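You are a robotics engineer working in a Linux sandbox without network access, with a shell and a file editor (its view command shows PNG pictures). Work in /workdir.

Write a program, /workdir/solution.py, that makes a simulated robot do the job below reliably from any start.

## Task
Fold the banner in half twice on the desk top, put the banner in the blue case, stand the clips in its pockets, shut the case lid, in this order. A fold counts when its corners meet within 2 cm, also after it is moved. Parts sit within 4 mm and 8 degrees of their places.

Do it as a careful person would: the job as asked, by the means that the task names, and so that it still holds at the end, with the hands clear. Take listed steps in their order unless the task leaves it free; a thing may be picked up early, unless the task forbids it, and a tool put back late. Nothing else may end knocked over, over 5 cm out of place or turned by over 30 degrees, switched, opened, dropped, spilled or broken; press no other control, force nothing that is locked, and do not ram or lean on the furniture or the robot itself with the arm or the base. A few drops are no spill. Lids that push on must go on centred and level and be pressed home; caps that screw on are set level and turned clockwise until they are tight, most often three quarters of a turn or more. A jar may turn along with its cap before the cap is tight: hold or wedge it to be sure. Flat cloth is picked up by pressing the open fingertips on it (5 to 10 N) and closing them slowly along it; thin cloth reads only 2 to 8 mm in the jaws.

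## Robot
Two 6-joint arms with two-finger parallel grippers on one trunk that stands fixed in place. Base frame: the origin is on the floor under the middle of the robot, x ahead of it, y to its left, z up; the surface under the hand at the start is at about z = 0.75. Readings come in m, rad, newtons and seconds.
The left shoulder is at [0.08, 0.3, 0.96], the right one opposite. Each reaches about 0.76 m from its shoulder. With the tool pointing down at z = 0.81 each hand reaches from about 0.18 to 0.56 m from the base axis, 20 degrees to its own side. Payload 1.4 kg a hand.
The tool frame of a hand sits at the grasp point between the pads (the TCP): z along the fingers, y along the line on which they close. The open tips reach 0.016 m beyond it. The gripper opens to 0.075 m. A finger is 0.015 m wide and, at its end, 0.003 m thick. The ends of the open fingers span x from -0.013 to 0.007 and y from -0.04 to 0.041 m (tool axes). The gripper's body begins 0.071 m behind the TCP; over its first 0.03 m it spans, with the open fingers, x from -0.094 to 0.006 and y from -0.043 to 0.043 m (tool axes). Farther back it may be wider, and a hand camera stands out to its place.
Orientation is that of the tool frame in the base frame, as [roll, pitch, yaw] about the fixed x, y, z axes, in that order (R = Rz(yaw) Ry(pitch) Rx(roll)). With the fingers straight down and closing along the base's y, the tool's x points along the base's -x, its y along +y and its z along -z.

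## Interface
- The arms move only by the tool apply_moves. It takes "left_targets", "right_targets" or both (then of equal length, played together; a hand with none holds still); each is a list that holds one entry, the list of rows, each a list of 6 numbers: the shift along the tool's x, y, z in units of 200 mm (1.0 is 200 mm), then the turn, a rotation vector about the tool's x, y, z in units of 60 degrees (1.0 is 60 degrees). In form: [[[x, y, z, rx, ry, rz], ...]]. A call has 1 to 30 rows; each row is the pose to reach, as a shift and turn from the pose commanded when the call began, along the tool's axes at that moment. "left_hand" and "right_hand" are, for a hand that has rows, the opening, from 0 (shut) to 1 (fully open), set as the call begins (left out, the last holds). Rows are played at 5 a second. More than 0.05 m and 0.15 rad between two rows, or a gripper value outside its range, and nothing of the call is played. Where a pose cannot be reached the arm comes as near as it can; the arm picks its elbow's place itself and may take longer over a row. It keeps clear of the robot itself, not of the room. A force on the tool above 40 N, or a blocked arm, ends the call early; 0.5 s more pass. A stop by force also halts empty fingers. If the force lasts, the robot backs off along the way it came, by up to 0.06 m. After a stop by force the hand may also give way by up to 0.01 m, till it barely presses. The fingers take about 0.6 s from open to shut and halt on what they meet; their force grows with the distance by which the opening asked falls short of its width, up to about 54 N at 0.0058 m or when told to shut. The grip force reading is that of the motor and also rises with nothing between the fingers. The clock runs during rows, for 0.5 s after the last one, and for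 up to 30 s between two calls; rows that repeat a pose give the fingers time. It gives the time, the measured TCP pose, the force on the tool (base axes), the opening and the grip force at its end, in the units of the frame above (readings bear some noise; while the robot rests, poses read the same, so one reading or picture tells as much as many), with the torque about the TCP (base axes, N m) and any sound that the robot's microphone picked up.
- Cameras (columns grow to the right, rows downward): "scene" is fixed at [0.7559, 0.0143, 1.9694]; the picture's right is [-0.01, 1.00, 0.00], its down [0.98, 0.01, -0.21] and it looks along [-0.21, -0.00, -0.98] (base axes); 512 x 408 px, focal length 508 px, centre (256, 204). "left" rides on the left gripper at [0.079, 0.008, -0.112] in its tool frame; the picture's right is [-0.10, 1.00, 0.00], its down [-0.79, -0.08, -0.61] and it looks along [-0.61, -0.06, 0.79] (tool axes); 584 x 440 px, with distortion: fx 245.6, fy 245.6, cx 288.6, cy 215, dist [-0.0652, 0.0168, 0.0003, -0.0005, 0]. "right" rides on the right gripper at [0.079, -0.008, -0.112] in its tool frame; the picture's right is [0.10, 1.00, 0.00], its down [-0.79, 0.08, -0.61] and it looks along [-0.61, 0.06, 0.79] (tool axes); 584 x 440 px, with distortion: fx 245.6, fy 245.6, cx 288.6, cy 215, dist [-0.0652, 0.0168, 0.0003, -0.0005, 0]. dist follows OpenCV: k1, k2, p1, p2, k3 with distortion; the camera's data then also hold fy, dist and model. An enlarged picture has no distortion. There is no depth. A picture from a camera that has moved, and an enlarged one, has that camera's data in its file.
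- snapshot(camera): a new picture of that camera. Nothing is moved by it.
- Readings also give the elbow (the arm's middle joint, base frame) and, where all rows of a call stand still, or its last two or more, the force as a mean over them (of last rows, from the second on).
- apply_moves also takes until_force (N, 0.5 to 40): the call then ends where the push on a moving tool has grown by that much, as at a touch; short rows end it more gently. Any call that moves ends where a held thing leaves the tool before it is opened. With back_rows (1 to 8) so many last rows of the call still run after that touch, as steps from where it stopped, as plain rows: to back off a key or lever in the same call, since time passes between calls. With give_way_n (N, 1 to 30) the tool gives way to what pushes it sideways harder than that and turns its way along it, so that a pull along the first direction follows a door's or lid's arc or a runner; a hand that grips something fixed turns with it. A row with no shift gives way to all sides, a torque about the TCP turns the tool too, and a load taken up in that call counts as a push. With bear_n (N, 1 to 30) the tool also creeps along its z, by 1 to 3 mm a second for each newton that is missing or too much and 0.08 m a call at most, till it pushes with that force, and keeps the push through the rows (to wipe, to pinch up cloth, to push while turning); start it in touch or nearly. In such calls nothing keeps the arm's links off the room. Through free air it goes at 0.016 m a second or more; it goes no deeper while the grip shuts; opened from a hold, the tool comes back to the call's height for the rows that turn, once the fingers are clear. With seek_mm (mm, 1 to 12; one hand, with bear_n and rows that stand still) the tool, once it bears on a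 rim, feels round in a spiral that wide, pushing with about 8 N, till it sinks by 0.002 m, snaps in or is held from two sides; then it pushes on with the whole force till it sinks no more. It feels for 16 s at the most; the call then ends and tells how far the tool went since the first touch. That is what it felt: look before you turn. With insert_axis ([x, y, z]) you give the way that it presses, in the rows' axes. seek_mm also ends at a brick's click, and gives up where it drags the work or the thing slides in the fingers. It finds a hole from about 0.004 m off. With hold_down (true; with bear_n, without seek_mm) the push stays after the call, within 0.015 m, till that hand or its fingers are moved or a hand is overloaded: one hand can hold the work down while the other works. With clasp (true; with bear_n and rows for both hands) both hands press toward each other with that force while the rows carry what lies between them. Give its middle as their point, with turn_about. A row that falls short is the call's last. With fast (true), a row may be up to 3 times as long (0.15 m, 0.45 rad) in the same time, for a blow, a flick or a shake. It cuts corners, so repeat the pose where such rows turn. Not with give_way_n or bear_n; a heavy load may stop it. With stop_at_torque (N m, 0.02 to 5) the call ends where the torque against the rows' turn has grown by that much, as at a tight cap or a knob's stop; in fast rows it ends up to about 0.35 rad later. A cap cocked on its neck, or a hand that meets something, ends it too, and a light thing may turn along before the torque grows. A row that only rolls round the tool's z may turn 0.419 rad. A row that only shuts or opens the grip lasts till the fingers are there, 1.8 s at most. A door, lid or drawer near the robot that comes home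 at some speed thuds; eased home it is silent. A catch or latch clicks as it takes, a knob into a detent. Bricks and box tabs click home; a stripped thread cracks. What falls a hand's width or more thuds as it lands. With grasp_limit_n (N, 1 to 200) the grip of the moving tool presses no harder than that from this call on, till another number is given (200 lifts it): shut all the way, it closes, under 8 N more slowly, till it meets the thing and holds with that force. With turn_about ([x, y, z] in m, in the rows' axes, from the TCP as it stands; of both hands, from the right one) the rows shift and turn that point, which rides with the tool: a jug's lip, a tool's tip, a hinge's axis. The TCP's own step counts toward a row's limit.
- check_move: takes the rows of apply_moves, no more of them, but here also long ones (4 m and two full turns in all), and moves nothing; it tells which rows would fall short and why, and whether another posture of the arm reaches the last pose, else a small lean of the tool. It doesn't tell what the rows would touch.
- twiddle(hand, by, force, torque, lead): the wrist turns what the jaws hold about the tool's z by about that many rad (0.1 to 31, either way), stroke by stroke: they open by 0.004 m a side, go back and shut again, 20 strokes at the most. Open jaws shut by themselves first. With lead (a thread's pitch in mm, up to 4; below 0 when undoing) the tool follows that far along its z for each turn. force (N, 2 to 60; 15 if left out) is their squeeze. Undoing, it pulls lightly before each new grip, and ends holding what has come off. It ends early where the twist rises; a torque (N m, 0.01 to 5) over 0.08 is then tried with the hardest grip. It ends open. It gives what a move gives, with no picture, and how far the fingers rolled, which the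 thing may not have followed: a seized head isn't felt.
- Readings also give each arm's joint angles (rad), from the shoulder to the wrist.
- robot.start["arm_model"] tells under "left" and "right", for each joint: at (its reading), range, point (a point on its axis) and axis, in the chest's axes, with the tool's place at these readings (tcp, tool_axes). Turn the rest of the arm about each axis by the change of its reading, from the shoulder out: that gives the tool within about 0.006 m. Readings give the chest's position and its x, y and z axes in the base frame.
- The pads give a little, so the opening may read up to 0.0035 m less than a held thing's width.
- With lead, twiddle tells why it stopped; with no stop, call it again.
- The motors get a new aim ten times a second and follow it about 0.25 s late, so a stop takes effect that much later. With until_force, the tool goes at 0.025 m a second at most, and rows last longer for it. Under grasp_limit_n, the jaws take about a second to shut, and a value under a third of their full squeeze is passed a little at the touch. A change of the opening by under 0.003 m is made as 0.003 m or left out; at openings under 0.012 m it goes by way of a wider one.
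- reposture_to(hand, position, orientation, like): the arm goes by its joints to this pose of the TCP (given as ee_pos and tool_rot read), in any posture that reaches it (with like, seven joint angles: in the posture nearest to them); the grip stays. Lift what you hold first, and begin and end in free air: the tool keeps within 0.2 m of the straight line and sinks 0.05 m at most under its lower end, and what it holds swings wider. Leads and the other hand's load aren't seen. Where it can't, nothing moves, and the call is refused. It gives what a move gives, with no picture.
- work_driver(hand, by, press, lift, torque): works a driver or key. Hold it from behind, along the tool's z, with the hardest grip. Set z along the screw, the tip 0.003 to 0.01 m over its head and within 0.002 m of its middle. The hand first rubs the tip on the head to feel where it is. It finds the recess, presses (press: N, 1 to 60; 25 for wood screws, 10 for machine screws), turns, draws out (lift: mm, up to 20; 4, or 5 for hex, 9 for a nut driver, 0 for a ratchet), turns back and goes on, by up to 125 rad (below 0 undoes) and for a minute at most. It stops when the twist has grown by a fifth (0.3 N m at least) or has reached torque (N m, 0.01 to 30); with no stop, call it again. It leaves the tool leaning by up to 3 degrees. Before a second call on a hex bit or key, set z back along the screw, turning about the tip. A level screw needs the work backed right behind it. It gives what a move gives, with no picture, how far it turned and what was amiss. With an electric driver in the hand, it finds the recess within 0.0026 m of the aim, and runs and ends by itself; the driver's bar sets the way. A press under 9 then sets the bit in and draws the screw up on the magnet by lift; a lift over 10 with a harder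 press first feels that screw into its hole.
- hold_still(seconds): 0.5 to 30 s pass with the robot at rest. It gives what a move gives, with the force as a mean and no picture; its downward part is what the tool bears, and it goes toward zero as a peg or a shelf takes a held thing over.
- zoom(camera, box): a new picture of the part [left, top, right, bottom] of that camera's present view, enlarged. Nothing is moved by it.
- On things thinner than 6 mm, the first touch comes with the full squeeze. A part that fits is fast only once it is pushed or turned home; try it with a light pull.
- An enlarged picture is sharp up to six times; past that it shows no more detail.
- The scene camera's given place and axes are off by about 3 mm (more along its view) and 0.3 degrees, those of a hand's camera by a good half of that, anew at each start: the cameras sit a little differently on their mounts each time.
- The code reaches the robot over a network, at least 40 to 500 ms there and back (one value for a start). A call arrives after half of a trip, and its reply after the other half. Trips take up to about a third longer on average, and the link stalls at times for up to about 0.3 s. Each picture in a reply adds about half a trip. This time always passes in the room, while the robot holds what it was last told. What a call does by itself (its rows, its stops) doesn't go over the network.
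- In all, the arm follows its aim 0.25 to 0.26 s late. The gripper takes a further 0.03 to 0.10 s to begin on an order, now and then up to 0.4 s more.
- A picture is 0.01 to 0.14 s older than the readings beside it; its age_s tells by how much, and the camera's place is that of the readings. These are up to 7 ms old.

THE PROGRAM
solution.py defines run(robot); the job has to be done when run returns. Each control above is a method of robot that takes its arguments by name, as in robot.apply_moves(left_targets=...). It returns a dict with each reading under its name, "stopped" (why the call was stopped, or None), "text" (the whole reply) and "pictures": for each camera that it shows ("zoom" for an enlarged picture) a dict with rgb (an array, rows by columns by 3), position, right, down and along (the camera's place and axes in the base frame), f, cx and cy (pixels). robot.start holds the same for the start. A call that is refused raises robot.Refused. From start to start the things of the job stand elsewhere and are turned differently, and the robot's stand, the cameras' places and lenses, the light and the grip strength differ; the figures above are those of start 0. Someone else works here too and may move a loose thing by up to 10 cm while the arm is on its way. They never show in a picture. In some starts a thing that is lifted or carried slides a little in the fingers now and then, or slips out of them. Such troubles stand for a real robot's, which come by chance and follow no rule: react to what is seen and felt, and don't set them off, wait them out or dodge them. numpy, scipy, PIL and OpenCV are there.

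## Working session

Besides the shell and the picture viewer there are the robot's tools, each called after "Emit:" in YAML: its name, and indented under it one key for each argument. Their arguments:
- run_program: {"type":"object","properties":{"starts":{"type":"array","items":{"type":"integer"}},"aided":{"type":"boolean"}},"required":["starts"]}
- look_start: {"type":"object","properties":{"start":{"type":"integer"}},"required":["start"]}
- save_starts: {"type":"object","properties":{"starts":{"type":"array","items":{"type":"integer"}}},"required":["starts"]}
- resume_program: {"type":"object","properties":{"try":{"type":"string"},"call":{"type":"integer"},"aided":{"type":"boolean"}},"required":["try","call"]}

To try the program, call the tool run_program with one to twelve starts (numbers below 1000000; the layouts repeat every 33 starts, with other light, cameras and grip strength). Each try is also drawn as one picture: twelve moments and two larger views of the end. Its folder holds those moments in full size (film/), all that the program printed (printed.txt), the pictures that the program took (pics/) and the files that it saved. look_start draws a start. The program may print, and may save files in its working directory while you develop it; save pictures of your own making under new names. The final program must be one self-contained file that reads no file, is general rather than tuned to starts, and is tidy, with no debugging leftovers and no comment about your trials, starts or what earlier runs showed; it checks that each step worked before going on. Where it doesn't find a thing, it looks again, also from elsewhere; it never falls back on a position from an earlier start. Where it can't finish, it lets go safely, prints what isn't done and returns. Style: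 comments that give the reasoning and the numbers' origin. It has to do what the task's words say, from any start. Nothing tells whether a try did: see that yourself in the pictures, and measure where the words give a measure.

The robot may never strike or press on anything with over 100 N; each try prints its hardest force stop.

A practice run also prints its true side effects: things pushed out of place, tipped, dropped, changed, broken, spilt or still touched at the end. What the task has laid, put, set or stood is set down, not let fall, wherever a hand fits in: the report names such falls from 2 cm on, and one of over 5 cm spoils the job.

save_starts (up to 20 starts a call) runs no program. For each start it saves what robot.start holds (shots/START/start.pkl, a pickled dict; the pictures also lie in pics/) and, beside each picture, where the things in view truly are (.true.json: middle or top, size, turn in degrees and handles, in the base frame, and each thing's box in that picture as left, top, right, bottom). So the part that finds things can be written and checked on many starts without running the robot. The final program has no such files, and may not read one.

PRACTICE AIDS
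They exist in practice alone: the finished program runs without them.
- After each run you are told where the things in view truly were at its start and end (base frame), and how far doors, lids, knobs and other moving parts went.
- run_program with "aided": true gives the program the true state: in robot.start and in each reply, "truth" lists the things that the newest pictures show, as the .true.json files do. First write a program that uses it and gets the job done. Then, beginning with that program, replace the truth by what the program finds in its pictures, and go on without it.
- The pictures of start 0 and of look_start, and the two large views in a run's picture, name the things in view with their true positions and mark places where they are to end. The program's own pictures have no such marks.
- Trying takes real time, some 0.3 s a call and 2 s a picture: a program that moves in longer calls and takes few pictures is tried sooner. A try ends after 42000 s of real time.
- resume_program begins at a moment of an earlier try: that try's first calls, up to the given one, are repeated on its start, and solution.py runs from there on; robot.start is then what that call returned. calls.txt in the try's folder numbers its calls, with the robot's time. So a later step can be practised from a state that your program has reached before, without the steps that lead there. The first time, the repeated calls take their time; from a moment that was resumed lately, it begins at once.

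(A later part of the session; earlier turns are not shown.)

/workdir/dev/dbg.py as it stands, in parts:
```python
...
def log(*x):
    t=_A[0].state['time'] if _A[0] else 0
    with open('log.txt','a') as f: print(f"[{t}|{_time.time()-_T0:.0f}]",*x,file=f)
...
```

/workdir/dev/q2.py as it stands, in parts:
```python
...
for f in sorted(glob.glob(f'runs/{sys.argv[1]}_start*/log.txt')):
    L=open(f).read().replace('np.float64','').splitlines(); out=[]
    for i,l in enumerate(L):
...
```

```bash
cd /workdir; for n in 35 44 45 57 58 46 48 50 62 43 53 42; do echo == $n; grep -E "ROUND|FOLD|UNFOLD|STOWED|Trace|Error|REFUSED|CASE MOVED|STOP" runs/048_start$n/log.txt | grep -v "left the tool" | sed -E 's/\|[0-9]+\]/]/; s/top-bottom.*//; s/ \[\[.*//; s/ROUND //; s/^\[([0-9]+)\.[0-9]\]/\1/; s/ +/ /g' | cut -c1-60 | tr '\n' ';' ; echo; done
```

```text
== 35
45 diagonal False;143 STOP row 9 (left hand): the arm was blocked ([0.157, 0.4;191 turn True;269 FOLD1 true 26 False ;269 UNFOLD True;309 diagonal False;480 STOP row 16 (left hand): the arm was blocked ([0.1567, 0;487 turn False;526 turn True;566 turn False;605 turn True;644 turn False;684 turn True;725 diagonal False;805 STOP row 14 (left hand): the arm was blocked ([0.2413, 0;839 turn True;879 turn False;920 turn True;960 turn False;1001 turn True;1041 turn False;1081 diagonal True;
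== 44
77 diagonal False;209 diagonal False;319 turn False;360 turn False;402 turn True;442 turn False;484 turn True;524 turn False;566 diagonal True;675 turn True;716 turn False;757 turn True;796 turn True;873 FOLD1 true 5 True ;995 FOLD2 157 38;1015 STOWED x [-61,129] y [-132,102] rim [117,118];1015 FOLD3 true 38 False;1042 diagonal False;
== 45
78 diagonal False;131 diagonal False;337 turn True;416 FOLD1 true 10 True ;536 FOLD2 152 15;557 STOWED x [-46,124] y [-108,108] rim [124,124];557 FOLD3 true 14 False;583 diagonal False;692 turn True;733 turn False;774 turn True;853 FOLD1 true 11 True ;979 FOLD2 180 88;983 diagonal False;
== 57
98 diagonal False;222 turn False;269 turn False;313 turn True;411 FOLD1 true 68 False ;411 UNFOLD True;457 diagonal False;684 turn True;731 turn True;819 FOLD1 true 2 True ;909 UNFOLD True;954 diagonal False;
== 58
62 diagonal False;251 turn True;332 FOLD1 true 28 False ;332 UNFOLD True;373 diagonal False;511 turn False;552 turn True;630 FOLD1 true 11 True ;727 UNFOLD True;770 diagonal False;928 diagonal False;
== 46
67 diagonal False;132 diagonal False;247 turn True;341 FOLD1 true 17 False ;341 UNFOLD True;376 diagonal False;565 turn False;611 turn True;703 FOLD1 true 17 True ;831 FOLD2 161 63;854 STOWED x [-66,100] y [-129,111] rim [97,124];854 FOLD3 true 71 False;941 diagonal False;1062 diagonal False;
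== 48
71 diagonal False;238 turn True;282 turn True;325 turn True;409 FOLD1 true 23 False ;409 UNFOLD True;494 FOLD1 true 14 False ;494 UNFOLD True;533 diagonal False;709 diagonal False;884 diagonal False;1067 turn True;
== 50
65 diagonal False;175 turn True;254 FOLD1 true 10 True ;320 UNFOLD True;364 diagonal False;531 diagonal False;673 turn True;749 FOLD1 true 5 True ;817 UNFOLD True;860 diagonal False;1021 diagonal False;
== 62
69 diagonal False;232 turn True;311 FOLD1 true 11 True ;385 UNFOLD True;427 diagonal False;602 turn False;642 turn True;717 FOLD1 true 13 True ;831 FOLD2 151 12;856 STOWED x [-39,111] y [-108,101] rim [108,103];856 FOLD3 true 5 True;
== 43
107 diagonal False;113 STOP row 7 (left hand): FORCE 40 N (the readings are fro;215 diagonal False;225 STOP row 1 (left hand): FORCE 40 N (the readings are fro;266 diagonal False;487 turn True;532 turn False;573 turn True;653 FOLD1 true 19 False ;653 UNFOLD True;696 turn False;739 turn True;819 FOLD1 true 43 False ;819 UNFOLD True;899 FOLD1 true 26 False ;899 UNFOLD True;943 diagonal False;
== 53
64 diagonal False;174 turn True;220 turn False;265 turn True;343 FOLD1 true 28 False ;343 UNFOLD True;385 diagonal False;514 CASE MOVED [11,-13] -6;560 turn True;640 FOLD1 true 6 True ;729 UNFOLD True;774 diagonal False;946 turn False;988 turn True;1064 FOLD1 true 41 True ;
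== 42
66 diagonal False;183 turn True;270 FOLD1 true 9 True ;396 FOLD2 148 32;420 STOWED x [-61,114] y [-130,105] rim [110,123];420 FOLD3 true 29 False;447 diagonal False;562 turn False;607 turn True;687 FOLD1 true 27 False ;687 UNFOLD True;772 FOLD1 true 8 True ;900 FOLD2 151 13;922 STOWED x [-49,107] y [-111,106] rim [104,124];922 FOLD3 true 12 True;
```

```bash
cd /workdir; for n in 57 58 50 62 53; do echo == $n; awk '/FOLD1 true [0-9]+ True/{p=1} /ROUND|UNFOLD/{if(p)print; p=0} p' runs/048_start$n/log.txt | grep -v "checkpoint\|TEXT\| case \[" | sed -E 's/\|[0-9]+\]/]/; s/np.float64//g' | cut -c1-200; done
```

```text
== 57
[819.7] FOLD1 true 2 True top-bottom l,r ['[-2,0,1]', '[-1,1,0]'] [[-1,206,1],[-3,206,2],[3,-207,9],[2,-206,9]]
[831.1]   keel pressed [[-1,206,1],[-3,206,2],[2,-208,8],[2,-208,7]] [0.0059, 0.0059]
[831.1] plan 0 [336,200] [(-0.15, -0.6), ((0.45), 0.15)] ('[334,298]', (-1.05)) 1.9
[846.3] pinch l [472,198] ang 180 yaw -1 tilt 0.0 askew 90  press 2,-1,1 shut -6,-1,1 up 0,-1,23 gap 0.0019
[863.8] sheet [348,198] 0.04 w 401 d [155,154,146,155,154] ext [173,399] corners [('3', 92), ('0', 93)] A 0.056
[863.8]   keel ridge [[20,196,1],[20,194,2],[39,-202,8],[38,-201,8]] [0.04, 0.04]
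[869.5]    hover r [0,2,0]
[878.0]    risen 10 [1,2,2]
[883.8]    shut [0,-1,-1] 0.0
[883.8]   keel miss [[20,198,1],[20,196,2],[39,-201,9],[39,-201,8]] [0.04, 0.0]
[886.7]    risen 7 [1,-1,1]
[892.5]    shut [1,1,-1] 0.0
[892.5]   keel miss [[13,193,1],[13,191,2],[43,-209,9],[42,-209,8]] [0.04, 0.0]
[897.0]    risen 4 [1,0,1]
[904.1]    shut [-1,3,2] 0.0
[904.1]   keel miss [[-10,177,1],[-10,175,2],[42,-211,9],[41,-210,8]] [0.04, 0.0]
[904.1]   keel right [[-10,177,1],[-10,175,2],[42,-211,9],[41,-210,8]] [0.04, 0.0]
[909.7] sheet [333,181] 0.13 w 392 d [150,149,144,148,148] ext [158,392] corners [('3', 91), ('0', 93)] A 0.056
[909.7] UNFOLD True
== 58
[630.5] FOLD1 true 11 True top-bottom l,r ['[0,0,1]', '[2,3,10]'] [[-1,209,2],[-1,209,1],[0,-207,1],[1,-204,11]]
[640.2]   keel pressed [[-1,210,3],[-1,209,1],[0,-207,1],[1,-204,11]] [0.006, 0.005]
[640.2] plan 0 [367,161] [(0, -0.75), ((0.75), 0.0)] ('[404,252]', (-1.5)) 1.3
[654.7] pinch l [504,159] ang 180 yaw -1 tilt 0.0 askew 90  press -1,-1,0 shut 5,-2,-0 up -1,3,20 gap 0.0021
[670.7] sheet [366,162] -0.02 w 393 d [152,152,154,152,152] ext [169,391] corners [('1', 92), ('3', 92)] A 0.057
[670.7]   keel ridge [[16,199,2],[15,199,1],[17,-194,1],[19,-192,11]] [0.04, 0.04]
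[676.4]    hover r [-1,-1,-1]
[684.6]    risen 9 [0,-1,-2]
[692.7]    shut [0,-2,0] 0.0119
[692.7]   keel miss [[5,186,2],[5,187,1],[17,-194,1],[5,-179,9]] [0.04, 0.0119]
[697.1]    risen 13 [1,0,1]
[708.3]    shut [0,-1,-1] 0.0119
[708.3]   keel miss [[5,186,2],[5,187,1],[16,-194,1],[3,-176,9]] [0.04, 0.0119]
[712.5]    risen 17 [-1,-2,-5]
[721.1]    shut [-1,3,3] 0.0022
[721.1]   keel right [[5,186,2],[5,187,1],[11,-188,1],[-4,-169,8]] [0.04, 0.0022]
[727.2] sheet [349,161] -0.04 w 377 d [148,149,150,144,145] ext [152,375] corners [('2', 91), ('16', 87)] A 0.054
[727.2] UNFOLD True
== 50
[254.4] FOLD1 true 10 True top-bottom l,r ['[7,7,0]', '[0,-1,1]'] [[3,208,1],[-4,201,1],[2,-205,2],[2,-204,1]]
[265.5]   keel pressed [[3,208,1],[-4,201,1],[2,-206,1],[2,-205,1]] [0.0058, 0.0066]
[265.5] plan 0.3 [366,-31] [(0, -0.75), ((0.75), 0.0)] ('[367,160]', (-1.2)) 1.8
[280.6] pinch l [502,-33] ang 180 yaw -1 tilt 0.3 askew 90  press 1,0,2 shut 0,8,2 up -1,-1,18 gap 0.0019
[295.9] sheet [366,-29] -0.02 w 407 d [153,152,147,153,156] ext [171,400] corners [('6', 89), ('5', 91)] A 0.057
[295.9]   keel ridge [[22,204,1],[15,198,1],[18,-198,2],[17,-198,1]] [0.04, 0.0395]
[300.5]    hover r [-1,0,0]
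[309.6]    risen 7 [0,2,1]
[315.6]    shut [1,1,1] 0.0019
[315.6]   keel right [[18,199,1],[8,187,1],[7,-187,1],[14,-197,1]] [0.04, 0.0019]
[320.1] sheet [358,-27] -0.03 w 398 d [145,149,148,148,146] ext [156,394] corners [('9', 88), ('8', 90)] A 0.056
[320.1] UNFOLD True
[749.7] FOLD1 true 5 True top-bottom l,r ['[-2,-5,1]', '[2,-1,1]'] [[1,209,1],[-1,204,2],[4,-204,3],[2,-203,2]]
[760.1]   keel pressed [[2,209,1],[-1,204,1],[4,-204,3],[2,-203,2]] [0.0058, 0.0062]
[760.1] plan 0.3 [366,-35] [(0, -0.75), ((0.75), 0.0)] ('[367,160]', (-1.2)) 1.8
[775.5] pinch l [502,-37] ang 180 yaw -1 tilt 0.3 askew 90  press -2,-2,3 shut -4,-14,3 up 1,1,17 gap 0.0018
[790.7] sheet [377,-36] -0.03 w 399 d [154,153,147,156,155] ext [174,398] corners [('2', 95), ('2', 90)] A 0.055
[790.7]   keel ridge [[34,202,1],[31,196,2],[27,-194,3],[24,-200,2]] [0.0397, 0.0402]
[796.4]    hover r [0,-1,0]
[805.0]    risen 6 [0,2,0]
[813.4]    shut [1,1,1] 0.0019
[813.4]   keel right [[31,202,1],[16,182,1],[22,-188,3],[21,-196,2]] [0.0397, 0.0019]
[817.8] sheet [367,-35] -0.01 w 396 d [143,145,149,153,152] ext [163,396] corners [('14', 88), ('3', 90)] A 0.055
[817.8] UNFOLD True
== 62
[311.5] FOLD1 true 11 True top-bottom l,r ['[-4,-10,1]', '[0,3,1]'] [[3,211,1],[-1,201,2],[-2,-201,2],[-2,-204,1]]
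[322.4]   keel pressed [[1,211,1],[-2,200,2],[-4,-204,1],[-3,-205,1]] [0.0061, 0.0055]
[322.4] plan 0.3 [370,19] [(0, -0.75), ((0.75), 0.0)] ('[427,232]', (-1.5)) 1.6
[337.9] pinch l [507,20] ang 180 yaw 1 tilt 0.3 askew 90  press -2,-2,2 shut -5,-11,2 up 2,0,17 gap 0.0021
[353.8] sheet [374,21] 0.0 w 400 d [155,155,150,155,155] ext [176,398] corners [('3', 91), ('2', 96)] A 0.056
[353.8]   keel ridge [[26,205,1],[21,195,2],[16,-194,1],[16,-196,1]] [0.0399, 0.0405]
[359.0]    hover r [0,-2,-2]
[367.2]    risen 8 [0,1,0]
[380.5]    shut [2,1,1] 0.0021
[380.5]   keel right [[22,202,1],[15,187,1],[4,-185,1],[15,-197,1]] [0.0399, 0.0021]
[385.2] sheet [364,21] -0.01 w 398 d [147,151,149,150,147] ext [162,395] corners [('6', 90), ('10', 88)] A 0.056
[385.2] UNFOLD True
[717.4] FOLD1 true 13 True top-bottom l,r ['[-6,2,2]', '[2,7,11]'] [[-2,209,3],[4,207,1],[1,-209,1],[3,-202,12]]
[728.3]   keel pressed [[-3,207,1],[2,207,1],[1,-209,1],[4,-202,10]] [0.0053, 0.0059]
[728.3] plan 0.3 [369,18] [(0, -0.75), ((0.75), 0.0)] ('[404,185]', (-0.75)) 2.8
[743.6] pinch l [505,19] ang 180 yaw 0 tilt 0.3 askew 90  press 1,1,2 shut -1,12,2 up -5,-0,17 gap 0.0021
[759.3] sheet [376,20] -0.02 w 395 d [152,156,151,155,153] ext [176,393] corners [('2', 91), ('2', 91)] A 0.056
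[759.3]   keel ridge [[27,201,1],[29,200,1],[20,-195,1],[24,-187,10]] [0.0401, 0.0399]
[764.6]    hover r [1,-1,-1]
[772.9]    risen 8 [-1,0,0]
[779.0]    shut [-1,0,-1] 0.0032
[779.0]   keel right [[18,190,1],[20,191,1],[15,-192,1],[19,-184,10]] [0.0401, 0.0032]
[784.2]    hover l [3,-1,5]
[792.6]    risen 7 [-1,0,0]
[798.4]    shut [0,1,2] 0.0023
[798.4]   keel left [[18,192,1],[20,193,1],[15,-190,1],[19,-182,10]] [0.0023, 0.0032]
[808.7]    still [[-8,-52,-197],[-4,-56,-202],[-4,-61,-202],[7,-60,-193]] span 111
[817.8]    down [[-177,-72,-15],[-178,-70,-15],[-177,-71,-16],[-167,-76,-17]] span 113
[828.3]    opened 12 [[13,-72,3],[11,-70,3],[13,-71,2],[22,-75,1]]
[831.1]    FOLD2 151 12 [[13,-72,3],[11,-70,3],[13,-71,2],[22,-75,1]]
[835.0]    risen 6 [1,0,0]
[837.5]    shut [1,0,0] 0.0027
[850.7]    inside 5 [[-36,100,8],[-34,100,7],[-38,99,6],[-37,97,5]]
[856.7] sheet [523,-365] -1.57 w 149 d [207,207,206,207,208] ext [208,150] corners [('3', 88), ('3', 89)] A 0.031
[856.7] STOWED x [-39,111] y [-108,101] rim [108,103]
[856.7] FOLD3 true 5 True [[0,-73,8],[0,-71,7],[1,-75,6],[3,-74,5]]
[856.7]   ban stowed [[450,-365,8],[452,-365,7],[448,-366,6],[449,-368,5]] 0.27 17 [2,4,2,4]
[856.7] clips [('[585,302]', 59, (0.92)), ('[483,318]', 3, (1.0)), ('[414,321]', 4, (1.0)), ('[374,272]', 8, (1.0))]
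[860.4] sight l [-2,1] 9 foot -1 0.96
[863.1] pick l [372,273] yaw 9 tilt 0.0 twist 0.0 off [-1,0,-1]
[865.0] gap 0.0241
[869.0] put l [363,-15] off [-5,-1,1] [0.3, -0.4, 5.1]
[876.6] sight r [-7,3] 28 foot 0 0.99
[879.4] pick r [356,-12] yaw 28 tilt 0 twist 0.0 off [-1,-1,4]
[881.0] gap 0.0241
[885.4]   case from hand [1,-1,0] [-0.1  0.1  0.1] 0.77
[885.4]   seat [-3.9  0.6 34.2] [-0.   0.1  0.1] 0.95 off [-4,-5,47]
[885.4]     true [-4,-3,50] -90.0 1 ([0.485, -0.465], -90.0) F [-0.9, 1.3, 1.5]
[889.0]   case from hand [3,-1,0] [-0.3 -0.2  0.3] 0.73
[889.0]   seat [-3.6  0.6 34.1] [-0.5 -0.7  0.2] 0.96 off [-5,4,22]
[889.0]     true [-2,3,24] -90.0 14 ([0.485, -0.465], -90.0) F [-1.0, 0.6, 1.2]
[898.9]   in [1,0,-2] [4.2, -2.5, 0.6]
[901.8]   case from hand [2,-1,0] [-0.2  0.  -0.1] 0.76
[901.8]     true [-1,1,0] -91.0 0 ([0.485, -0.465], -90.0) F [-0.3, 0.2, -3.6]
[901.8]   seated 0.09 [-0.7 -0.9] 0 0.82
[904.1]   seated 0.09 [-1.2  0.1] 5 0.58
[904.1] clips [('[585,302]', 59, (0.92)), ('[483,318]', 3, (1.0)), ('[414,321]', 4, (1.0))]
[907.2] sight l [-3,2] 3 foot 0 0.99
[909.9] pick l [411,323] yaw 3 tilt 0.0 twist 0.0 off [0,0,1]
[911.8] gap 0.0241
[916.1] put l [363,-15] off [-5,-1,2] [-0.4, -1.0, 5.7]
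[923.6] sight r [-8,2] 27 foot 0 1.0
[926.4] pick r [355,-13] yaw 27 tilt 0 twist 0.0 off [-2,-2,1]
[928.2] gap 0.0246
[932.7]   case from hand [2,0,1] [-0.   0.2  0.1] 0.86
[932.7]   seat [-3.9  0.4 32.6] [-0.1 -0.4  0.1] 0.91 off [-3,-5,47]
[932.7]     true [-3,-3,50] -90.0 1 ([0.485, -0.465], -90.0) F [-0.3, 0.7, 1.9]
[936.2]   case from hand [3,0,0] [-0.4 -0.1  0.1] 0.88
[936.2]   seat [-3.5  0.3 32.1] [-0.3 -1.7 -0. ] 0.91 off [-5,4,20]
[936.2]     true [-2,3,22] -90.0 15 ([0.485, -0.465], -90.0) F [-1.9, 2.4, 1.2]
[946.0]   in [1,0,-1] [4.3, -3.3, 0.3]
[948.9]   case from hand [2,-1,0] [-0.1  0.  -0.2] 0.88
[948.9]     true [-1,1,0] -91.0 0 ([0.485, -0.465], -90.0) F [-0.2, -0.7, -2.3]
[948.9]   seated 0.03 [-0.7  0.7] 0 0.93
[951.2]   seated 0.09 [-1.4 -0. ] 5 0.61
[951.2]   seated 0.03 [-1.4 -0.7] 0 0.57
[951.2] clips [('[585,302]', 59, (0.93)), ('[483,318]', 2, (1.0))]
[954.5] sight l [-3,3] 3 foot -1 1.0
[957.2] pick l [480,321] yaw 3 tilt 0.0 twist 0.0 off [0,0,2]
[958.8] gap 0.0241
[963.3] put l [363,-15] off [-5,-2,2] [0.0, -0.3, 6.2]
[970.9] sight r [-8,1] 27 foot 0 0.99
[973.7] pick r [355,-14] yaw 27 tilt 0 twist 0.0 off [-2,-2,1]
[975.4] gap 0.0246
[979.8]   case from hand [1,-1,0] [-0.2  0.1 -0.1] 0.86
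[979.8]   seat [-4.2  0.2 32.4] [-0.4 -0.3  0. ] 0.91 off [-4,-5,49]
[979.8]     true [-4,-4,51] -91.0 1 ([0.485, -0.465], -90.0) F [-0.3, -1.5, -0.1]
[983.4]   case from hand [1,-2,0] [ 0.1 -0.1 -0.2] 0.89
[983.4]   seat [-3.7  0.7 32.1] [-0.6 -1.1 -0.2] 0.96 off [-5,-5,23]
[983.4]     true [-2,-1,24] -90.0 14 ([0.485, -0.465], -90.0) F [0.8, -0.8, 1.8]
[993.2]   in [0,-4,-1] [3.8, -2.6, 1.2]
[996.1]   case from hand [2,0,-1] [-0.4 -0.1  0.1] 0.85
[996.1]     true [-1,0,0] -90.0 0 ([0.485, -0.465], -90.0) F [1.0, 0.3, -2.6]
[996.1]   seated -0.03 [-0.7 -0.5] 0 0.93
[998.5]   seated 0.09 [-1.6  0.1] 5 0.61
[998.5]   seated 0.03 [-1.6  0.7] 1 0.55
[998.5]   seated -0.03 [-1.6 -0.2] 0 0.62
[998.5] clips [('[585,302]', 59, (0.93))]
[1002.0] sight l [-2,2] 56 foot -1 0.99
[1004.8] pick l [583,303] yaw 56 tilt 0.2 twist 0.0 off [1,-1,3]
[1006.4] gap 0.0244
[1010.9] put l [363,-15] off [-6,-2,2] [-0.7, -0.4, 7.5]
[1018.5] sight r [-9,2] 16 foot 0 1.0
[1021.3] pick r [354,-13] yaw 16 tilt 0 twist 0.0 off [1,0,2]
[1022.9] gap 0.0241
[1027.2]   case from hand [0,-1,0] [-0.7  0.1 -0.2] 0.9
[1027.2]   seat [-1.6  0.2 31.9] [-0.  -0.9 -1. ] 0.98 off [-7,-7,51]
[1027.2]     true [-6,-6,51] -91.0 1 ([0.485, -0.465], -90.0) F [1.6, -2.2, 0.9]
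[1030.5]   case from hand [0,-2,-1] [ 0.2  0.1 -0.6] 0.88
[1030.5]   seat [-1.7  0.5 32.3] [-0.2 -2.  -0.9] 0.96 off [-5,-5,21]
[1030.5]     true [-2,-1,21] -90.0 13 ([0.485, -0.465], -90.0) F [-0.6, 0.6, 1.9]
[1040.3]   in [-1,-3,0] [3.4, -4.1, 1.1]
[1043.2]   case from hand [2,0,-2] [-0.5 -0.2  0.2] 0.84
[1043.2]     true [0,0,0] -90.0 0 ([0.485, -0.465], -90.0) F [0.7, -0.1, -3.6]
[1043.2]   seated -0.09 [-0.3 -1.6] 1 0.95
[1045.6]   seated 0.09 [-1.3  0.9] 5 0.63
[1045.6]   seated 0.03 [-1.7  0.2] -1 0.57
[1045.6]   seated -0.03 [-1.8  0.3] 0 0.62
[1045.6]   seated -0.09 [-1.4  1.5] -1 0.63
[1049.4] tab [-29,28] 276
[1051.9] tab [-25,31] 276
[1055.7] lid at tab shift [-1,3,-4] err [-5,0,5] gap 0.0748 [-13.5, 2.1, -2.8] [('case lid', 105.0, [0.652, -0.465, 0.924]), ('blue case', None, [0.485, -0.465, 0.773])]
[1057.5] STOP row 14 (right hand): the held thing left the tool
[1062.0] lid down shift [-1,3,-4] err [0,0,0] gap 0.0239 [1.5, -0.4, 1.0] [('case lid', 65.6, [0.562, -0.465, 0.918]), ('blue case', None, [0.485, -0.465, 0.772])]
[1068.2] tab [-31,29] 277
[1072.7] lid press 0 [-1,4,10] [-1.1, 0.4, 8.2] 0
[1073.8] lid press 8 [-1,4,8] [-0.3, 0.8, 9.9] 0
[1074.8] lid press 16 [-1,4,7] [-0.1, 0.9, 13.6] 0
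[1075.8] lid press 24 [0,3,0] [-1.1, 0.7, 16.3] 1
[1079.1] tab [-29,30] 276
== 53
[640.1] FOLD1 true 6 True top-bottom l,r ['[-3,-5,2]', '[-1,6,0]'] [[-1,-201,7],[0,-207,7],[4,208,1],[1,203,3]]
[650.6]   keel pressed [[-1,-202,7],[0,-208,6],[4,209,1],[0,204,3]] [0.0065, 0.0062]
[650.6] plan 0 [370,168] [(0, -0.75), ((0.75), 0.0)] ('[433,259]', (-1.5)) 1.4
[665.1] pinch l [507,169] ang 180 yaw 0 tilt 0.0 askew 90  press 0,0,-1 shut -3,1,-1 up -1,-3,21 gap 0.0019
[682.2] sheet [378,171] 0.05 w 387 d [154,156,158,156,155] ext [181,387] corners [('5', 92), ('0', 92)] A 0.054
[682.2]   keel ridge [[32,-177,6],[33,-190,7],[20,198,1],[17,193,3]] [0.04, 0.0402]
[688.0]    hover r [2,0,3]
[695.4]    risen 12 [-2,2,0]
[705.7]    shut [1,0,-1] 0.0119
[705.7]   keel miss [[29,-178,6],[32,-192,7],[10,185,2],[4,174,3]] [0.04, 0.0119]
[710.0]    risen 16 [-2,-2,-2]
[715.7]    shut [1,0,0] 0.0105
[715.7]   keel miss [[24,-173,6],[32,-191,8],[10,186,2],[5,175,2]] [0.04, 0.0105]
[719.2]    risen 20 [0,0,1]
[724.7]    shut [2,0,2] 0.0016
[724.7]   keel right [[6,-158,7],[12,-178,7],[10,187,2],[5,177,2]] [0.04, 0.0016]
[729.7] sheet [359,174] 0.01 w 365 d [148,151,151,148,142] ext [157,366] corners [('6', 91), ('5', 87)] A 0.052
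[729.7] UNFOLD True
[1064.5] FOLD1 true 41 True top-bottom l,r ['[-2,9,0]', '[-37,16,8]'] [[38,-214,3],[1,-198,11],[-2,210,1],[0,201,1]]
[1075.2]   keel pressed [[38,-214,3],[1,-197,10],[-2,210,1],[1,201,1]] [0.0059, 0.0065]
[1075.2] plan 0 [373,162] [(-0.15, -0.6), ((0.75), 0.0)] ('[401,265]', (-1.35)) 1.4
[1090.4] pinch l [504,163] ang 180 yaw 0 tilt 0.0 askew 90  press -1,1,-0 shut -5,1,-0 up -2,-2,19 gap 0.0024
[1097.5] TIME UP
```

```bash
cd /workdir; for n in 44 45 46 42; do echo == $n; awk '/FOLD1 true [0-9]+ True/{p=1} /ROUND|UNFOLD|ban stowed/{p=0} p' runs/048_start$n/log.txt | grep -v "checkpoint\|TEXT\| case \[\|hover\|risen\| shut \[\|pressed\|clips" | sed -E 's/\|[0-9]+\]/]/; s/np.float64//g; s/top-bottom l,r .*\] \[\[/[[/; s/ang 180.*askew 90//' | cut -c1-170; done
```

```text
== 44
[873.5] FOLD1 true 5 True [[-1,209,9],[-1,207,7],[1,-208,2],[-2,-204,2]]
[883.4] plan 0 [369,156] [(0, -0.75), ((0.75), 0.0)] ('[404,251]', (-1.5)) 1.3
[897.5] pinch l [506,155]   press 1,3,-2 shut 5,2,-2 up -1,2,22 gap 0.002
[914.0] sheet [368,155] -0.01 w 389 d [150,150,150,152,152] ext [164,391] corners [('0', 95), ('2', 90)] A 0.056
[914.0]   keel ridge [[16,197,6],[14,193,5],[17,-195,2],[14,-193,2]] [0.0401, 0.0398]
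[935.4]   keel right [[-12,168,2],[-3,175,8],[14,-192,2],[0,-174,1]] [0.0401, 0.0031]
[956.5]   keel left [[-12,166,2],[-2,173,8],[14,-194,2],[0,-176,1]] [0.0024, 0.0031]
[967.3]    still [[-10,-80,-184],[-5,-56,-200],[3,-62,-204],[3,-84,-180]] span 118
[982.6]    down [[-162,-91,-12],[-176,-70,-5],[-177,-75,-15],[-148,-97,-13]] span 116
[993.1]    opened 38 [[26,-90,4],[12,-69,11],[11,-74,1],[39,-95,3]]
[995.9]    FOLD2 157 38 [[38,-92,4],[20,-74,10],[20,-79,1],[51,-95,2]]
[1009.6]    inside 37 [[-65,52,26],[-48,77,15],[-52,80,5],[-62,51,7]]
[1015.2] sheet [389,-175] -1.35 w 147 d [214,219,223,222,207] ext [223,159] corners [('7', 93), ('16', 92)] A 0.032
[1015.2] STOWED x [-61,129] y [-132,102] rim [117,118]
[1015.2] FOLD3 true 38 False [[23,-76,27],[2,-55,15],[-2,-57,5],[25,-73,7]]
== 45
[416.6] FOLD1 true 10 True [[1,202,5],[-1,206,1],[1,-209,1],[3,-206,10]]
[426.4] plan 0 [365,160] [(-0.15, -0.6), ((0.75), 0.0)] ('[404,283]', (-1.5)) 1.2
[441.3] pinch l [502,158]   press 0,-3,-2 shut -4,-1,-2 up 2,-3,22 gap 0.0023
[457.3] sheet [363,160] -0.02 w 390 d [149,150,150,151,152] ext [164,388] corners [('2', 93), ('4', 89)] A 0.056
[457.3]   keel ridge [[16,189,5],[15,193,1],[16,-194,1],[17,-192,8]] [0.0403, 0.0401]
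[479.3]   keel right [[6,178,5],[5,182,1],[16,-193,1],[17,-192,9]] [0.0403, 0.0027]
[497.7]   keel left [[6,177,5],[5,181,1],[16,-193,1],[17,-191,8]] [0.0021, 0.0027]
[508.3]    still [[-9,-54,-196],[-1,-51,-208],[0,-54,-210],[12,-56,-203]] span 113
[523.9]    down [[-171,-75,-8],[-175,-75,-15],[-174,-77,-15],[-167,-78,-15]] span 111
[534.0]    opened 16 [[22,-74,9],[18,-75,2],[21,-78,2],[32,-82,1]]
[536.8]    FOLD2 152 15 [[31,-77,8],[27,-79,2],[31,-81,2],[42,-82,1]]
[552.0]    inside 14 [[-42,92,11],[-46,95,6],[-47,93,5],[-47,81,5]]
[557.8] sheet [412,-161] -1.51 w 151 d [203,207,212,213,171] ext [214,163] corners [('1', 100), ('7', 87)] A 0.03
[557.8] STOWED x [-46,124] y [-108,108] rim [124,124]
[557.8] FOLD3 true 14 False [[7,-69,12],[4,-73,6],[6,-74,5],[18,-75,5]]
[853.4] FOLD1 true 11 True [[1,-208,2],[2,-203,12],[1,206,5],[0,206,1]]
[864.1] plan 0 [365,159] [(0, -0.75), ((0.75), 0.0)] ('[404,253]', (-1.5)) 1.3
[878.6] pinch l [502,156]   press -2,0,-1 shut 3,-1,-2 up -1,3,21 gap 0.0023
[895.0] sheet [364,160] -0.02 w 394 d [152,152,148,153,152] ext [165,394] corners [('2', 93), ('3', 90)] A 0.057
[895.0]   keel ridge [[17,-198,2],[18,-193,11],[17,196,3],[16,197,1]] [0.0403, 0.0401]
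[921.5]   keel right [[-3,-173,1],[-2,-166,11],[1,182,4],[14,195,1]] [0.0403, 0.0029]
[939.1]   keel left [[-3,-173,1],[-2,-166,11],[2,182,4],[15,196,1]] [0.0025, 0.0029]
[949.8]    still [[-11,-72,-191],[4,-81,-178],[-5,-43,-201],[4,-13,-218]] span 113
[965.0]    down [[-150,-100,-15],[-133,-105,-15],[-177,-71,-14],[-194,-42,-15]] span 116
[976.2]    opened 87 [[39,-100,1],[55,-105,1],[12,-71,2],[-5,-43,1]]
[979.0]    FOLD2 180 88 [[52,-98,1],[70,-100,1],[19,-76,2],[-4,-52,1]]
[983.2] sheet [364,134] 0.32 w 236 d [160,185,168,157,146] ext [190,234] corners [('17', 113), ('0', 96)] A 0.035
[983.2] sheet [364,134] 0.32 w 236 d [160,185,169,157,145] ext [190,234] corners [('16', 114), ('0', 96)] A 0.035
== 46
[703.1] FOLD1 true 17 True [[2,208,1],[5,199,15],[-2,-208,2],[6,-206,1]]
[715.5] plan 0 [373,250] [(0, -0.45), ((0.75), 0.3)] ('[407,319]', (-1.35)) 1.6
[734.0] pinch l [511,249]   press 0,-1,1 shut -5,0,1 up -1,-1,23 gap 0.0021
[753.0] sheet [381,255] 0.05 w 386 d [154,154,154,155,154] ext [177,384] corners [('4', 92), ('0', 93)] A 0.054
[753.0]   keel ridge [[18,197,1],[18,188,10],[32,-186,3],[35,-189,1]] [0.04, 0.04]
[772.2]   keel right [[18,191,1],[12,170,10],[22,-180,4],[31,-189,1]] [0.04, 0.0021]
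[793.4]   keel left [[47,196,1],[41,178,10],[22,-175,4],[31,-184,1]] [0.0023, 0.0021]
[803.7]    still [[-18,9,-215],[-16,-27,-190],[5,-31,-192],[-17,10,-211]] span 117
[817.3]    down [[-199,-4,-14],[-165,-51,-6],[-170,-48,-14],[-195,5,-14]] span 106
[828.4]    opened 64 [[-16,-7,1],[18,-54,9],[16,-51,1],[-11,2,1]]
[831.5]    FOLD2 161 63 [[-13,-11,1],[25,-56,9],[21,-54,1],[-9,-3,1]]
[847.6]    inside 72 [[-48,120,6],[-61,57,29],[-67,69,27],[-37,121,6]]
[854.7] sheet [460,-5] -1.58 w 134 d [208,215,230,240,212] ext [241,167] corners [('7', 88), ('0', 109)] A 0.031
[854.7] STOWED x [-66,100] y [-129,111] rim [97,124]
[854.7] FOLD3 true 71 False [[-9,-71,6],[54,-82,30],[43,-89,27],[-10,-60,6]]
== 42
[270.8] FOLD1 true 9 True [[-2,211,1],[-5,202,1],[-4,-206,2],[1,-206,1]]
[282.1] plan 0 [376,136] [(0, -0.75), ((0.75), 0.0)] ('[435,262]', (-1.5)) 1.3
[297.6] pinch l [512,136]   press 1,-1,-1 shut -4,1,-1 up -1,-3,18 gap 0.0019
[315.1] sheet [383,138] 0.04 w 386 d [152,152,145,149,154] ext [165,387] corners [('0', 95), ('2', 90)] A 0.053
[315.1]   keel ridge [[15,200,1],[12,190,2],[28,-187,2],[30,-189,1]] [0.0396, 0.0396]
[334.1]   keel right [[5,188,1],[-8,161,1],[15,-175,2],[26,-188,1]] [0.0396, 0.003]
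[355.8]   keel left [[6,189,1],[-7,163,1],[15,-173,2],[25,-186,1]] [0.0019, 0.003]
[366.9]    still [[-3,-55,-208],[4,-67,-181],[6,-73,-189],[0,-61,-207]] span 110
[382.5]    down [[-187,-62,-14],[-160,-77,-15],[-164,-82,-16],[-182,-70,-16]] span 114
[393.8]    opened 32 [[2,-60,3],[29,-77,2],[25,-80,1],[7,-69,1]]
[396.8]    FOLD2 148 32 [[9,-65,3],[38,-77,2],[35,-82,1],[14,-73,1]]
[413.4]    inside 29 [[-50,95,6],[-55,66,6],[-63,72,5],[-56,91,5]]
[420.1] sheet [440,-216] -1.44 w 145 d [211,222,225,229,186] ext [229,159] corners [('4', 101), ('13', 83)] A 0.031
[420.1] STOWED x [-61,114] y [-130,105] rim [110,123]
[420.1] FOLD3 true 29 False [[-2,-55,6],[26,-64,6],[19,-71,5],[1,-62,5]]
[772.8] FOLD1 true 8 True [[-1,-210,7],[2,-207,6],[-1,207,1],[-6,201,1]]
[784.1] plan 0 [378,141] [(0, -0.75), ((0.75), 0.0)] ('[435,261]', (-1.5)) 1.3
[799.5] pinch l [514,139]   press -1,0,-1 shut 4,-1,-1 up 1,2,20 gap 0.0022
[817.3] sheet [381,143] 0.03 w 393 d [153,153,151,155,153] ext [174,393] corners [('2', 94), ('0', 93)] A 0.056
[817.3]   keel ridge [[27,-195,7],[28,-194,6],[13,199,1],[8,194,1]] [0.04, 0.0403]
[841.4]   keel right [[21,-192,7],[24,-192,5],[3,186,1],[-1,180,1]] [0.04, 0.0026]
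[858.7]   keel left [[20,-189,6],[22,-190,5],[3,188,1],[0,182,1]] [0.0019, 0.0026]
[870.0]    still [[12,-58,-204],[11,-47,-207],[2,-57,-209],[0,-57,-202]] span 114
[885.6]    down [[-174,-74,-18],[-182,-64,-18],[-183,-72,-18],[-176,-76,-17]] span 111
[897.4]    opened 13 [[18,-76,1],[10,-67,1],[8,-75,1],[15,-79,2]]
[900.4]    FOLD2 151 13 [[22,-79,1],[14,-71,1],[13,-79,1],[20,-82,2]]
[916.2]    inside 12 [[-49,100,5],[-42,105,6],[-48,102,6],[-50,96,6]]
[922.3] sheet [461,-211] -1.55 w 149 d [206,209,210,214,215] ext [217,153] corners [('2', 92), ('4', 90)] A 0.031
[922.3] STOWED x [-49,107] y [-111,106] rim [104,124]
[922.3] FOLD3 true 12 True [[4,-75,5],[-1,-68,6],[2,-74,6],[8,-76,6]]
```

```bash
cd /workdir; ls runs/048_start62/ | head -80 | tr '\n' ' '; cat dev/shots.py; cat dev/hp.py
```

```text
calls.txt ck_clips.pkl ck_flat_197.pkl ck_flat_468.pkl ck_fold1_218.pkl ck_fold1_489.pkl ck_fold3_589.pkl ck_stowed.pkl film film.png log.txt pics printed.txt shot01.jpg shot02.jpg shot03.jpg shot04.jpg shot05.jpg shot06.jpg shot07.jpg shot08.jpg solution.py view01.jpg view02.jpg view03.jpg view04.jpg view05.jpg view06.jpg view07.jpg view08.jpg view09.jpg view10.jpg view11.jpg view12.jpg view13.jpg view14.jpg view15.jpg view16.jpg view17.jpg view18.jpg view19.jpg view20.jpg view21.jpg view22.jpg view23.jpg view24.jpg view25.jpg view26.jpg view27.jpg import sys,glob,cv2,numpy as np
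R,cols,W=sys.argv[1],int(sys.argv[2]),int(sys.argv[3])
fs=[f for r in R.split(',') for f in sorted(glob.glob(f'/workdir/runs/{r}/'+(sys.argv[4] if len(sys.argv)>4 else 'shot*.jpg')))]
ims=[]
for f in fs:
    i=cv2.imread(f); k=W/max(i.shape[:2]); i=cv2.resize(i,None,fx=k,fy=k,interpolation=cv2.INTER_AREA); o=np.zeros((W,W,3),np.uint8); o[:len(i),:i.shape[1]]=i[:W,:W]
    if '*' in R or ',' in R: cv2.putText(o,f.split('/')[-2][4:],(3,W-5),0,.45,(0,255,255),1)
    ims.append(o)
ims+=[ims[0]*0]*(-len(ims)%cols)
cv2.imwrite('/workdir/v/a.png',np.vstack([np.hstack(ims[k:k+cols]) for k in range(0,len(ims),cols)])); print(len(fs))
# hp.py RUN cols W  start:cam:from:to ...   hand pictures by sim time, turned upright and cropped
import sys,glob,cv2,numpy as np,re,os
R,cols,W=sys.argv[1],int(sys.argv[2]),int(sys.argv[3]); ims=[]
crop=[int(x) for x in os.environ.get('CROP','150,130,430,400').split(',')]
for spec in sys.argv[4:]:
    s,cam,a,b=spec.split(':'); d=f'/workdir/runs/{R}_start{s}'
    calls=[l.split() for l in open(d+'/calls.txt') if l[0].isdigit()]
    shots=[float(c[1]) for c in calls if c[3] in('snapshot','zoom')]
    fs=sorted([f for f in glob.glob(d+'/pics/*.png') if not os.path.basename(f).startswith('000')],key=lambda f:int(os.path.basename(f).split('_')[0]))
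    assert len(fs)==len(shots),(len(fs),len(shots))
    for f,t in zip(fs,shots):
        if float(a)<=t<=float(b) and any(c in os.path.basename(f) for c in cam.split(',')):
            i=cv2.imread(f)
            if 'left' in f or 'right' in f: i=i[crop[1]:crop[3],crop[0]:crop[2]][::-1,::-1]
            i=np.clip(i*1.35,0,255).astype(np.uint8); k=W/i.shape[1]; i=cv2.resize(i,None,fx=k,fy=k,interpolation=cv2.INTER_CUBIC)
            o=np.zeros((W*9//10,W,3),np.uint8); o[:min(len(o),len(i))]=i[:len(o),:W]
            cv2.putText(o,f'{s} {t:.0f} {os.path.basename(f).split("_")[1][0]}',(3,16),0,.55,(0,255,255),2); ims.append(o)
ims+=[ims[0]*0]*(-len(ims)%cols)
cv2.imwrite('/workdir/v/a.png',np.vstack([np.hstack(ims[k:k+cols]) for k in range(0,len(ims),cols)])); print(len(ims))
```

```bash
cd /workdir; python3 - <<'E'
import glob,cv2,numpy as np,re
# the 'ridge' shots of each start
ims=[]
for n in (57,58,50,62,53,44,45,46,42):
    L=[l for l in open(f'runs/048_start{n}/log.txt') if '  keel ' in l or 'ban stowed' in l]
    fs=sorted(glob.glob(f'runs/048_start{n}/shot*.jpg'))
    for l,f in zip(L,fs):
        if 'keel ridge' in l:
            i=cv2.imread(f); k=380/i.shape[1]; i=cv2.resize(i,None,fx=k,fy=k,interpolation=cv2.INTER_AREA); o=np.zeros((250,380,3),np.uint8); o[:min(250,len(i))]=i[:250,:380]
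            cv2.putText(o,f'{n} '+l.split('|')[0][1:],(100,16),0,.6,(0,255,255),2); ims.append(o)
ims+=[ims[0]*0]*(-len(ims)%4)
cv2.imwrite('v/a.png',np.vstack([np.hstack(ims[k:k+4]) for k in range(0,len(ims),4)])); print(len(ims))
E
```

```text
16
```

View /workdir/v/a.png

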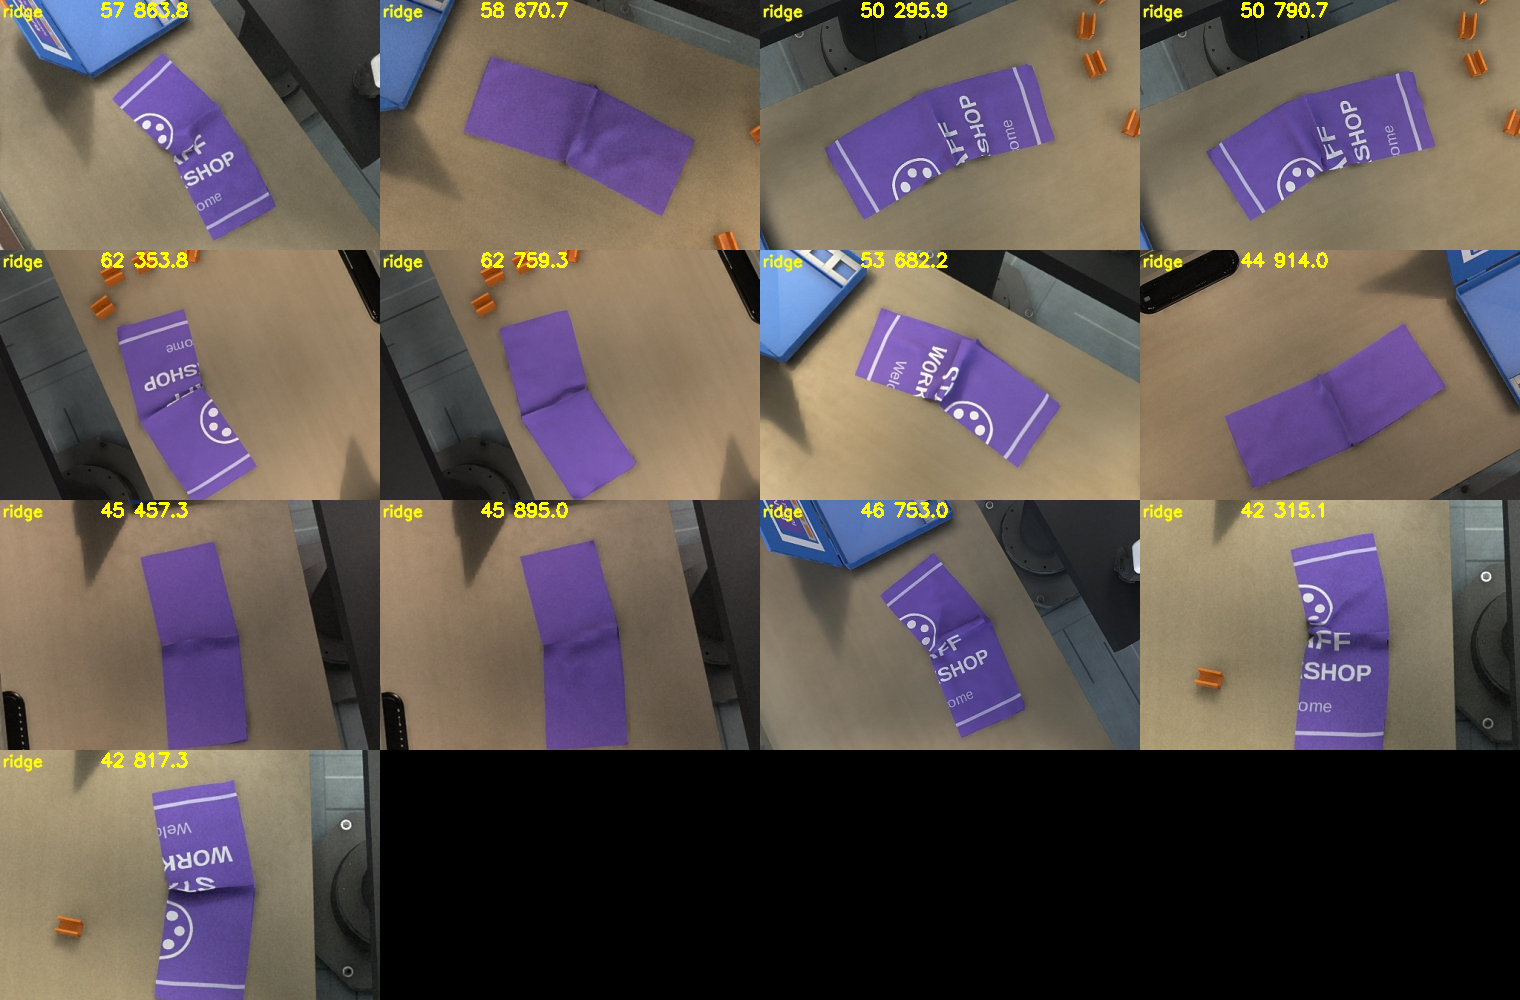

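```bash
cd /workdir; ls -d runs/03[2-9]* runs/04[0-5]* | tr '\n' ' '; echo; for d in runs/038* runs/039* runs/041* runs/042* runs/043* runs/044* runs/045*; do n=$(grep -c "keel" $d/log.txt 2>/dev/null); [ "$n" != "0" ] && { echo == $d; grep -E "keel|FOLD[23]|still|opened" $d/log.txt | sed -E 's/\|[0-9]+\]/]/' | cut -c1-130 | head -14; }; done
```

```text
runs/032_start7 runs/033_start7 runs/034_start7 runs/035_start7 runs/036_start7 runs/037_start7 runs/038_start7 runs/039_start7 runs/040_start7 runs/041_start7 runs/042_start7 runs/043_start7 runs/044_start7 runs/045_start7 
== runs/038_start7
[304.0]    still [[5,204,-132],[16,207,-131],[25,-207,-134],[9,-205,-135]] span 381
[337.1]   keel pleat [[17,194,1],[20,200,1],[30,-197,1],[28,-195,1]] [0.0017, 0.0403]
[340.4]   keel drawn [[16,193,1],[19,200,1],[29,-196,1],[28,-194,1]] [0.0017, 0.0403]
[358.9]   keel taken [[7,182,1],[8,186,1],[27,-193,1],[26,-191,1]] [0.0017, 0.0033]
[369.6]    still [[-10,-40,-206],[3,-36,-213],[4,-37,-213],[15,-42,-202]] span 126
[389.8] FOLD2 true 11 [[4,-71,3],[1,-70,1],[4,-71,1],[11,-72,1]]
[418.9] FOLD3 true 67 [[409,-257,19],[416,-192,6],[415,-193,6],[416,-193,5]]
== runs/039_start7
[304.2]    still [[5,205,-131],[16,207,-130],[25,-207,-134],[9,-205,-136]] span 381
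[337.4]   keel pleat [[15,192,1],[18,198,1],[25,-197,1],[22,-194,1]] [0.002, 0.0403]
[340.7]   keel drawn [[17,189,1],[20,194,1],[25,-194,1],[22,-191,1]] [0.002, 0.0403]
[359.2]   keel taken [[17,185,1],[19,191,1],[21,-188,1],[16,-184,1]] [0.002, 0.0125]
[371.2]    still [[-5,-25,-204],[-20,20,-220],[-13,15,-221],[-4,-76,-170]] span 126
[391.9] FOLD2 true 154 [[-1,-88,1],[-43,-5,1],[-41,-1,1],[47,-127,1]]
== runs/041_start7
[304.0]    still [[5,205,-131],[15,205,-132],[25,-208,-132],[1,-207,-133]] span 380
[348.5]   keel ridge [[16,196,1],[18,201,1],[30,-198,1],[28,-195,1]] [0.0396, 0.0403]
[366.8]   keel right [[5,179,1],[13,194,1],[30,-200,1],[27,-195,2]] [0.0396, 0.0017]
[387.0]   keel left [[5,179,1],[13,194,1],[32,-200,1],[28,-195,2]] [0.002, 0.0017]
[398.4]    still [[-7,-45,-205],[10,32,-238],[13,21,-238],[8,-48,-210]] span 118
[422.3] FOLD2 true 76 False [[-9,-87,1],[-46,-21,1],[-42,-30,1],[-6,-86,1]]
== runs/042_start7
[309.0]    still [[3,204,-131],[13,199,-130],[27,-216,-121],[-1,-205,-135]] span 379
[351.7]   keel ridge [[17,187,1],[18,188,1],[37,-193,1],[25,-183,1]] [0.0396, 0.0403]
[370.5]   keel right [[-8,184,1],[-6,186,1],[16,-193,1],[4,-183,1]] [0.0396, 0.0116]
== runs/043_start7
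[305.8]    still [[3,205,-131],[15,206,-131],[20,-207,-134],[-2,-205,-134]] span 380
[348.5]   keel ridge [[15,186,1],[18,192,1],[30,-190,1],[27,-186,1]] [0.0396, 0.0403]
[367.9]   keel right [[-10,180,1],[-8,186,1],[9,-190,1],[5,-184,1]] [0.0396, 0.0119]
[374.9]   keel left [[-10,180,1],[-8,186,1],[9,-190,1],[5,-184,1]] [0.0594, 0.0119]
== runs/044_start7
[306.1]    still [[4,204,-132],[16,206,-131],[24,-207,-134],[6,-205,-135]] span 380
[342.9]   keel ridge [[14,194,1],[18,200,1],[25,-195,1],[23,-193,1]] [0.0403, 0.0403]
[362.4]   keel right [[4,181,1],[6,186,1],[23,-193,1],[21,-192,1]] [0.0403, 0.003]
[381.8]   keel left [[4,181,1],[7,186,1],[23,-193,1],[21,-192,1]] [0.0023, 0.003]
[393.0]    still [[-9,-60,-202],[4,-53,-212],[5,-56,-212],[6,-53,-210]] span 116
[419.8]    opened 5 [[9,-59,3],[5,-57,2],[7,-59,2],[10,-58,1]]
[422.9] FOLD2 true 5 True [[4,-73,3],[0,-70,2],[2,-73,2],[5,-72,1]]
== runs/045_start7
[304.9]    still [[1,206,-132],[14,207,-132],[19,-207,-135],[8,-206,-135]] span 380
[345.9]   keel ridge [[15,193,1],[18,199,1],[24,-196,1],[23,-195,1]] [0.0403, 0.0399]
[363.2]   keel miss [[11,188,1],[13,192,1],[17,-187,1],[17,-188,2]] [0.0403, 0.0023]
[372.5]   keel miss [[7,183,1],[9,186,1],[17,-188,1],[17,-188,1]] [0.0403, 0.0023]
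[382.1]   keel right [[8,183,1],[9,186,1],[17,-188,1],[17,-189,2]] [0.0403, 0.0026]
[402.6]   keel left [[30,185,2],[31,188,1],[19,-187,1],[20,-188,1]] [0.0026, 0.003]
[414.1]    still [[-6,-57,-202],[8,-51,-210],[9,-51,-209],[10,-53,-207]] span 115
[442.1]    opened 7 [[7,-56,3],[4,-54,2],[9,-56,1],[11,-57,1]]
[445.2] FOLD2 true 6 True [[5,-71,3],[2,-70,2],[6,-71,1],[8,-71,1]]
[469.7] FOLD3 true 7 False [[9,-59,7],[4,-58,6],[4,-56,5],[3,-54,5]]
```

```bash
cd /workdir; which gcc g++ cc clang tcc rustc; python3 -c "import numba" ; python3 -c "import mujoco"; pip list 2>/dev/null | head -40; nproc; free -g | head -2
```

```text
2
               total        used        free      shared  buff/cache   available
Mem:               3           0           3           0           0           3which: no gcc in (/usr/local/sbin:/usr/local/bin:/usr/sbin:/usr/bin:/sbin:/bin)
which: no g++ in (/usr/local/sbin:/usr/local/bin:/usr/sbin:/usr/bin:/sbin:/bin)
which: no cc in (/usr/local/sbin:/usr/local/bin:/usr/sbin:/usr/bin:/sbin:/bin)
which: no clang in (/usr/local/sbin:/usr/local/bin:/usr/sbin:/usr/bin:/sbin:/bin)
which: no tcc in (/usr/local/sbin:/usr/local/bin:/usr/sbin:/usr/bin:/sbin:/bin)
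which: no rustc in (/usr/local/sbin:/usr/local/bin:/usr/sbin:/usr/bin:/sbin:/bin)
Traceback (most recent call last):
  File "<string>", line 1, in <module>
    import numba
ModuleNotFoundError: No module named 'numba'
```

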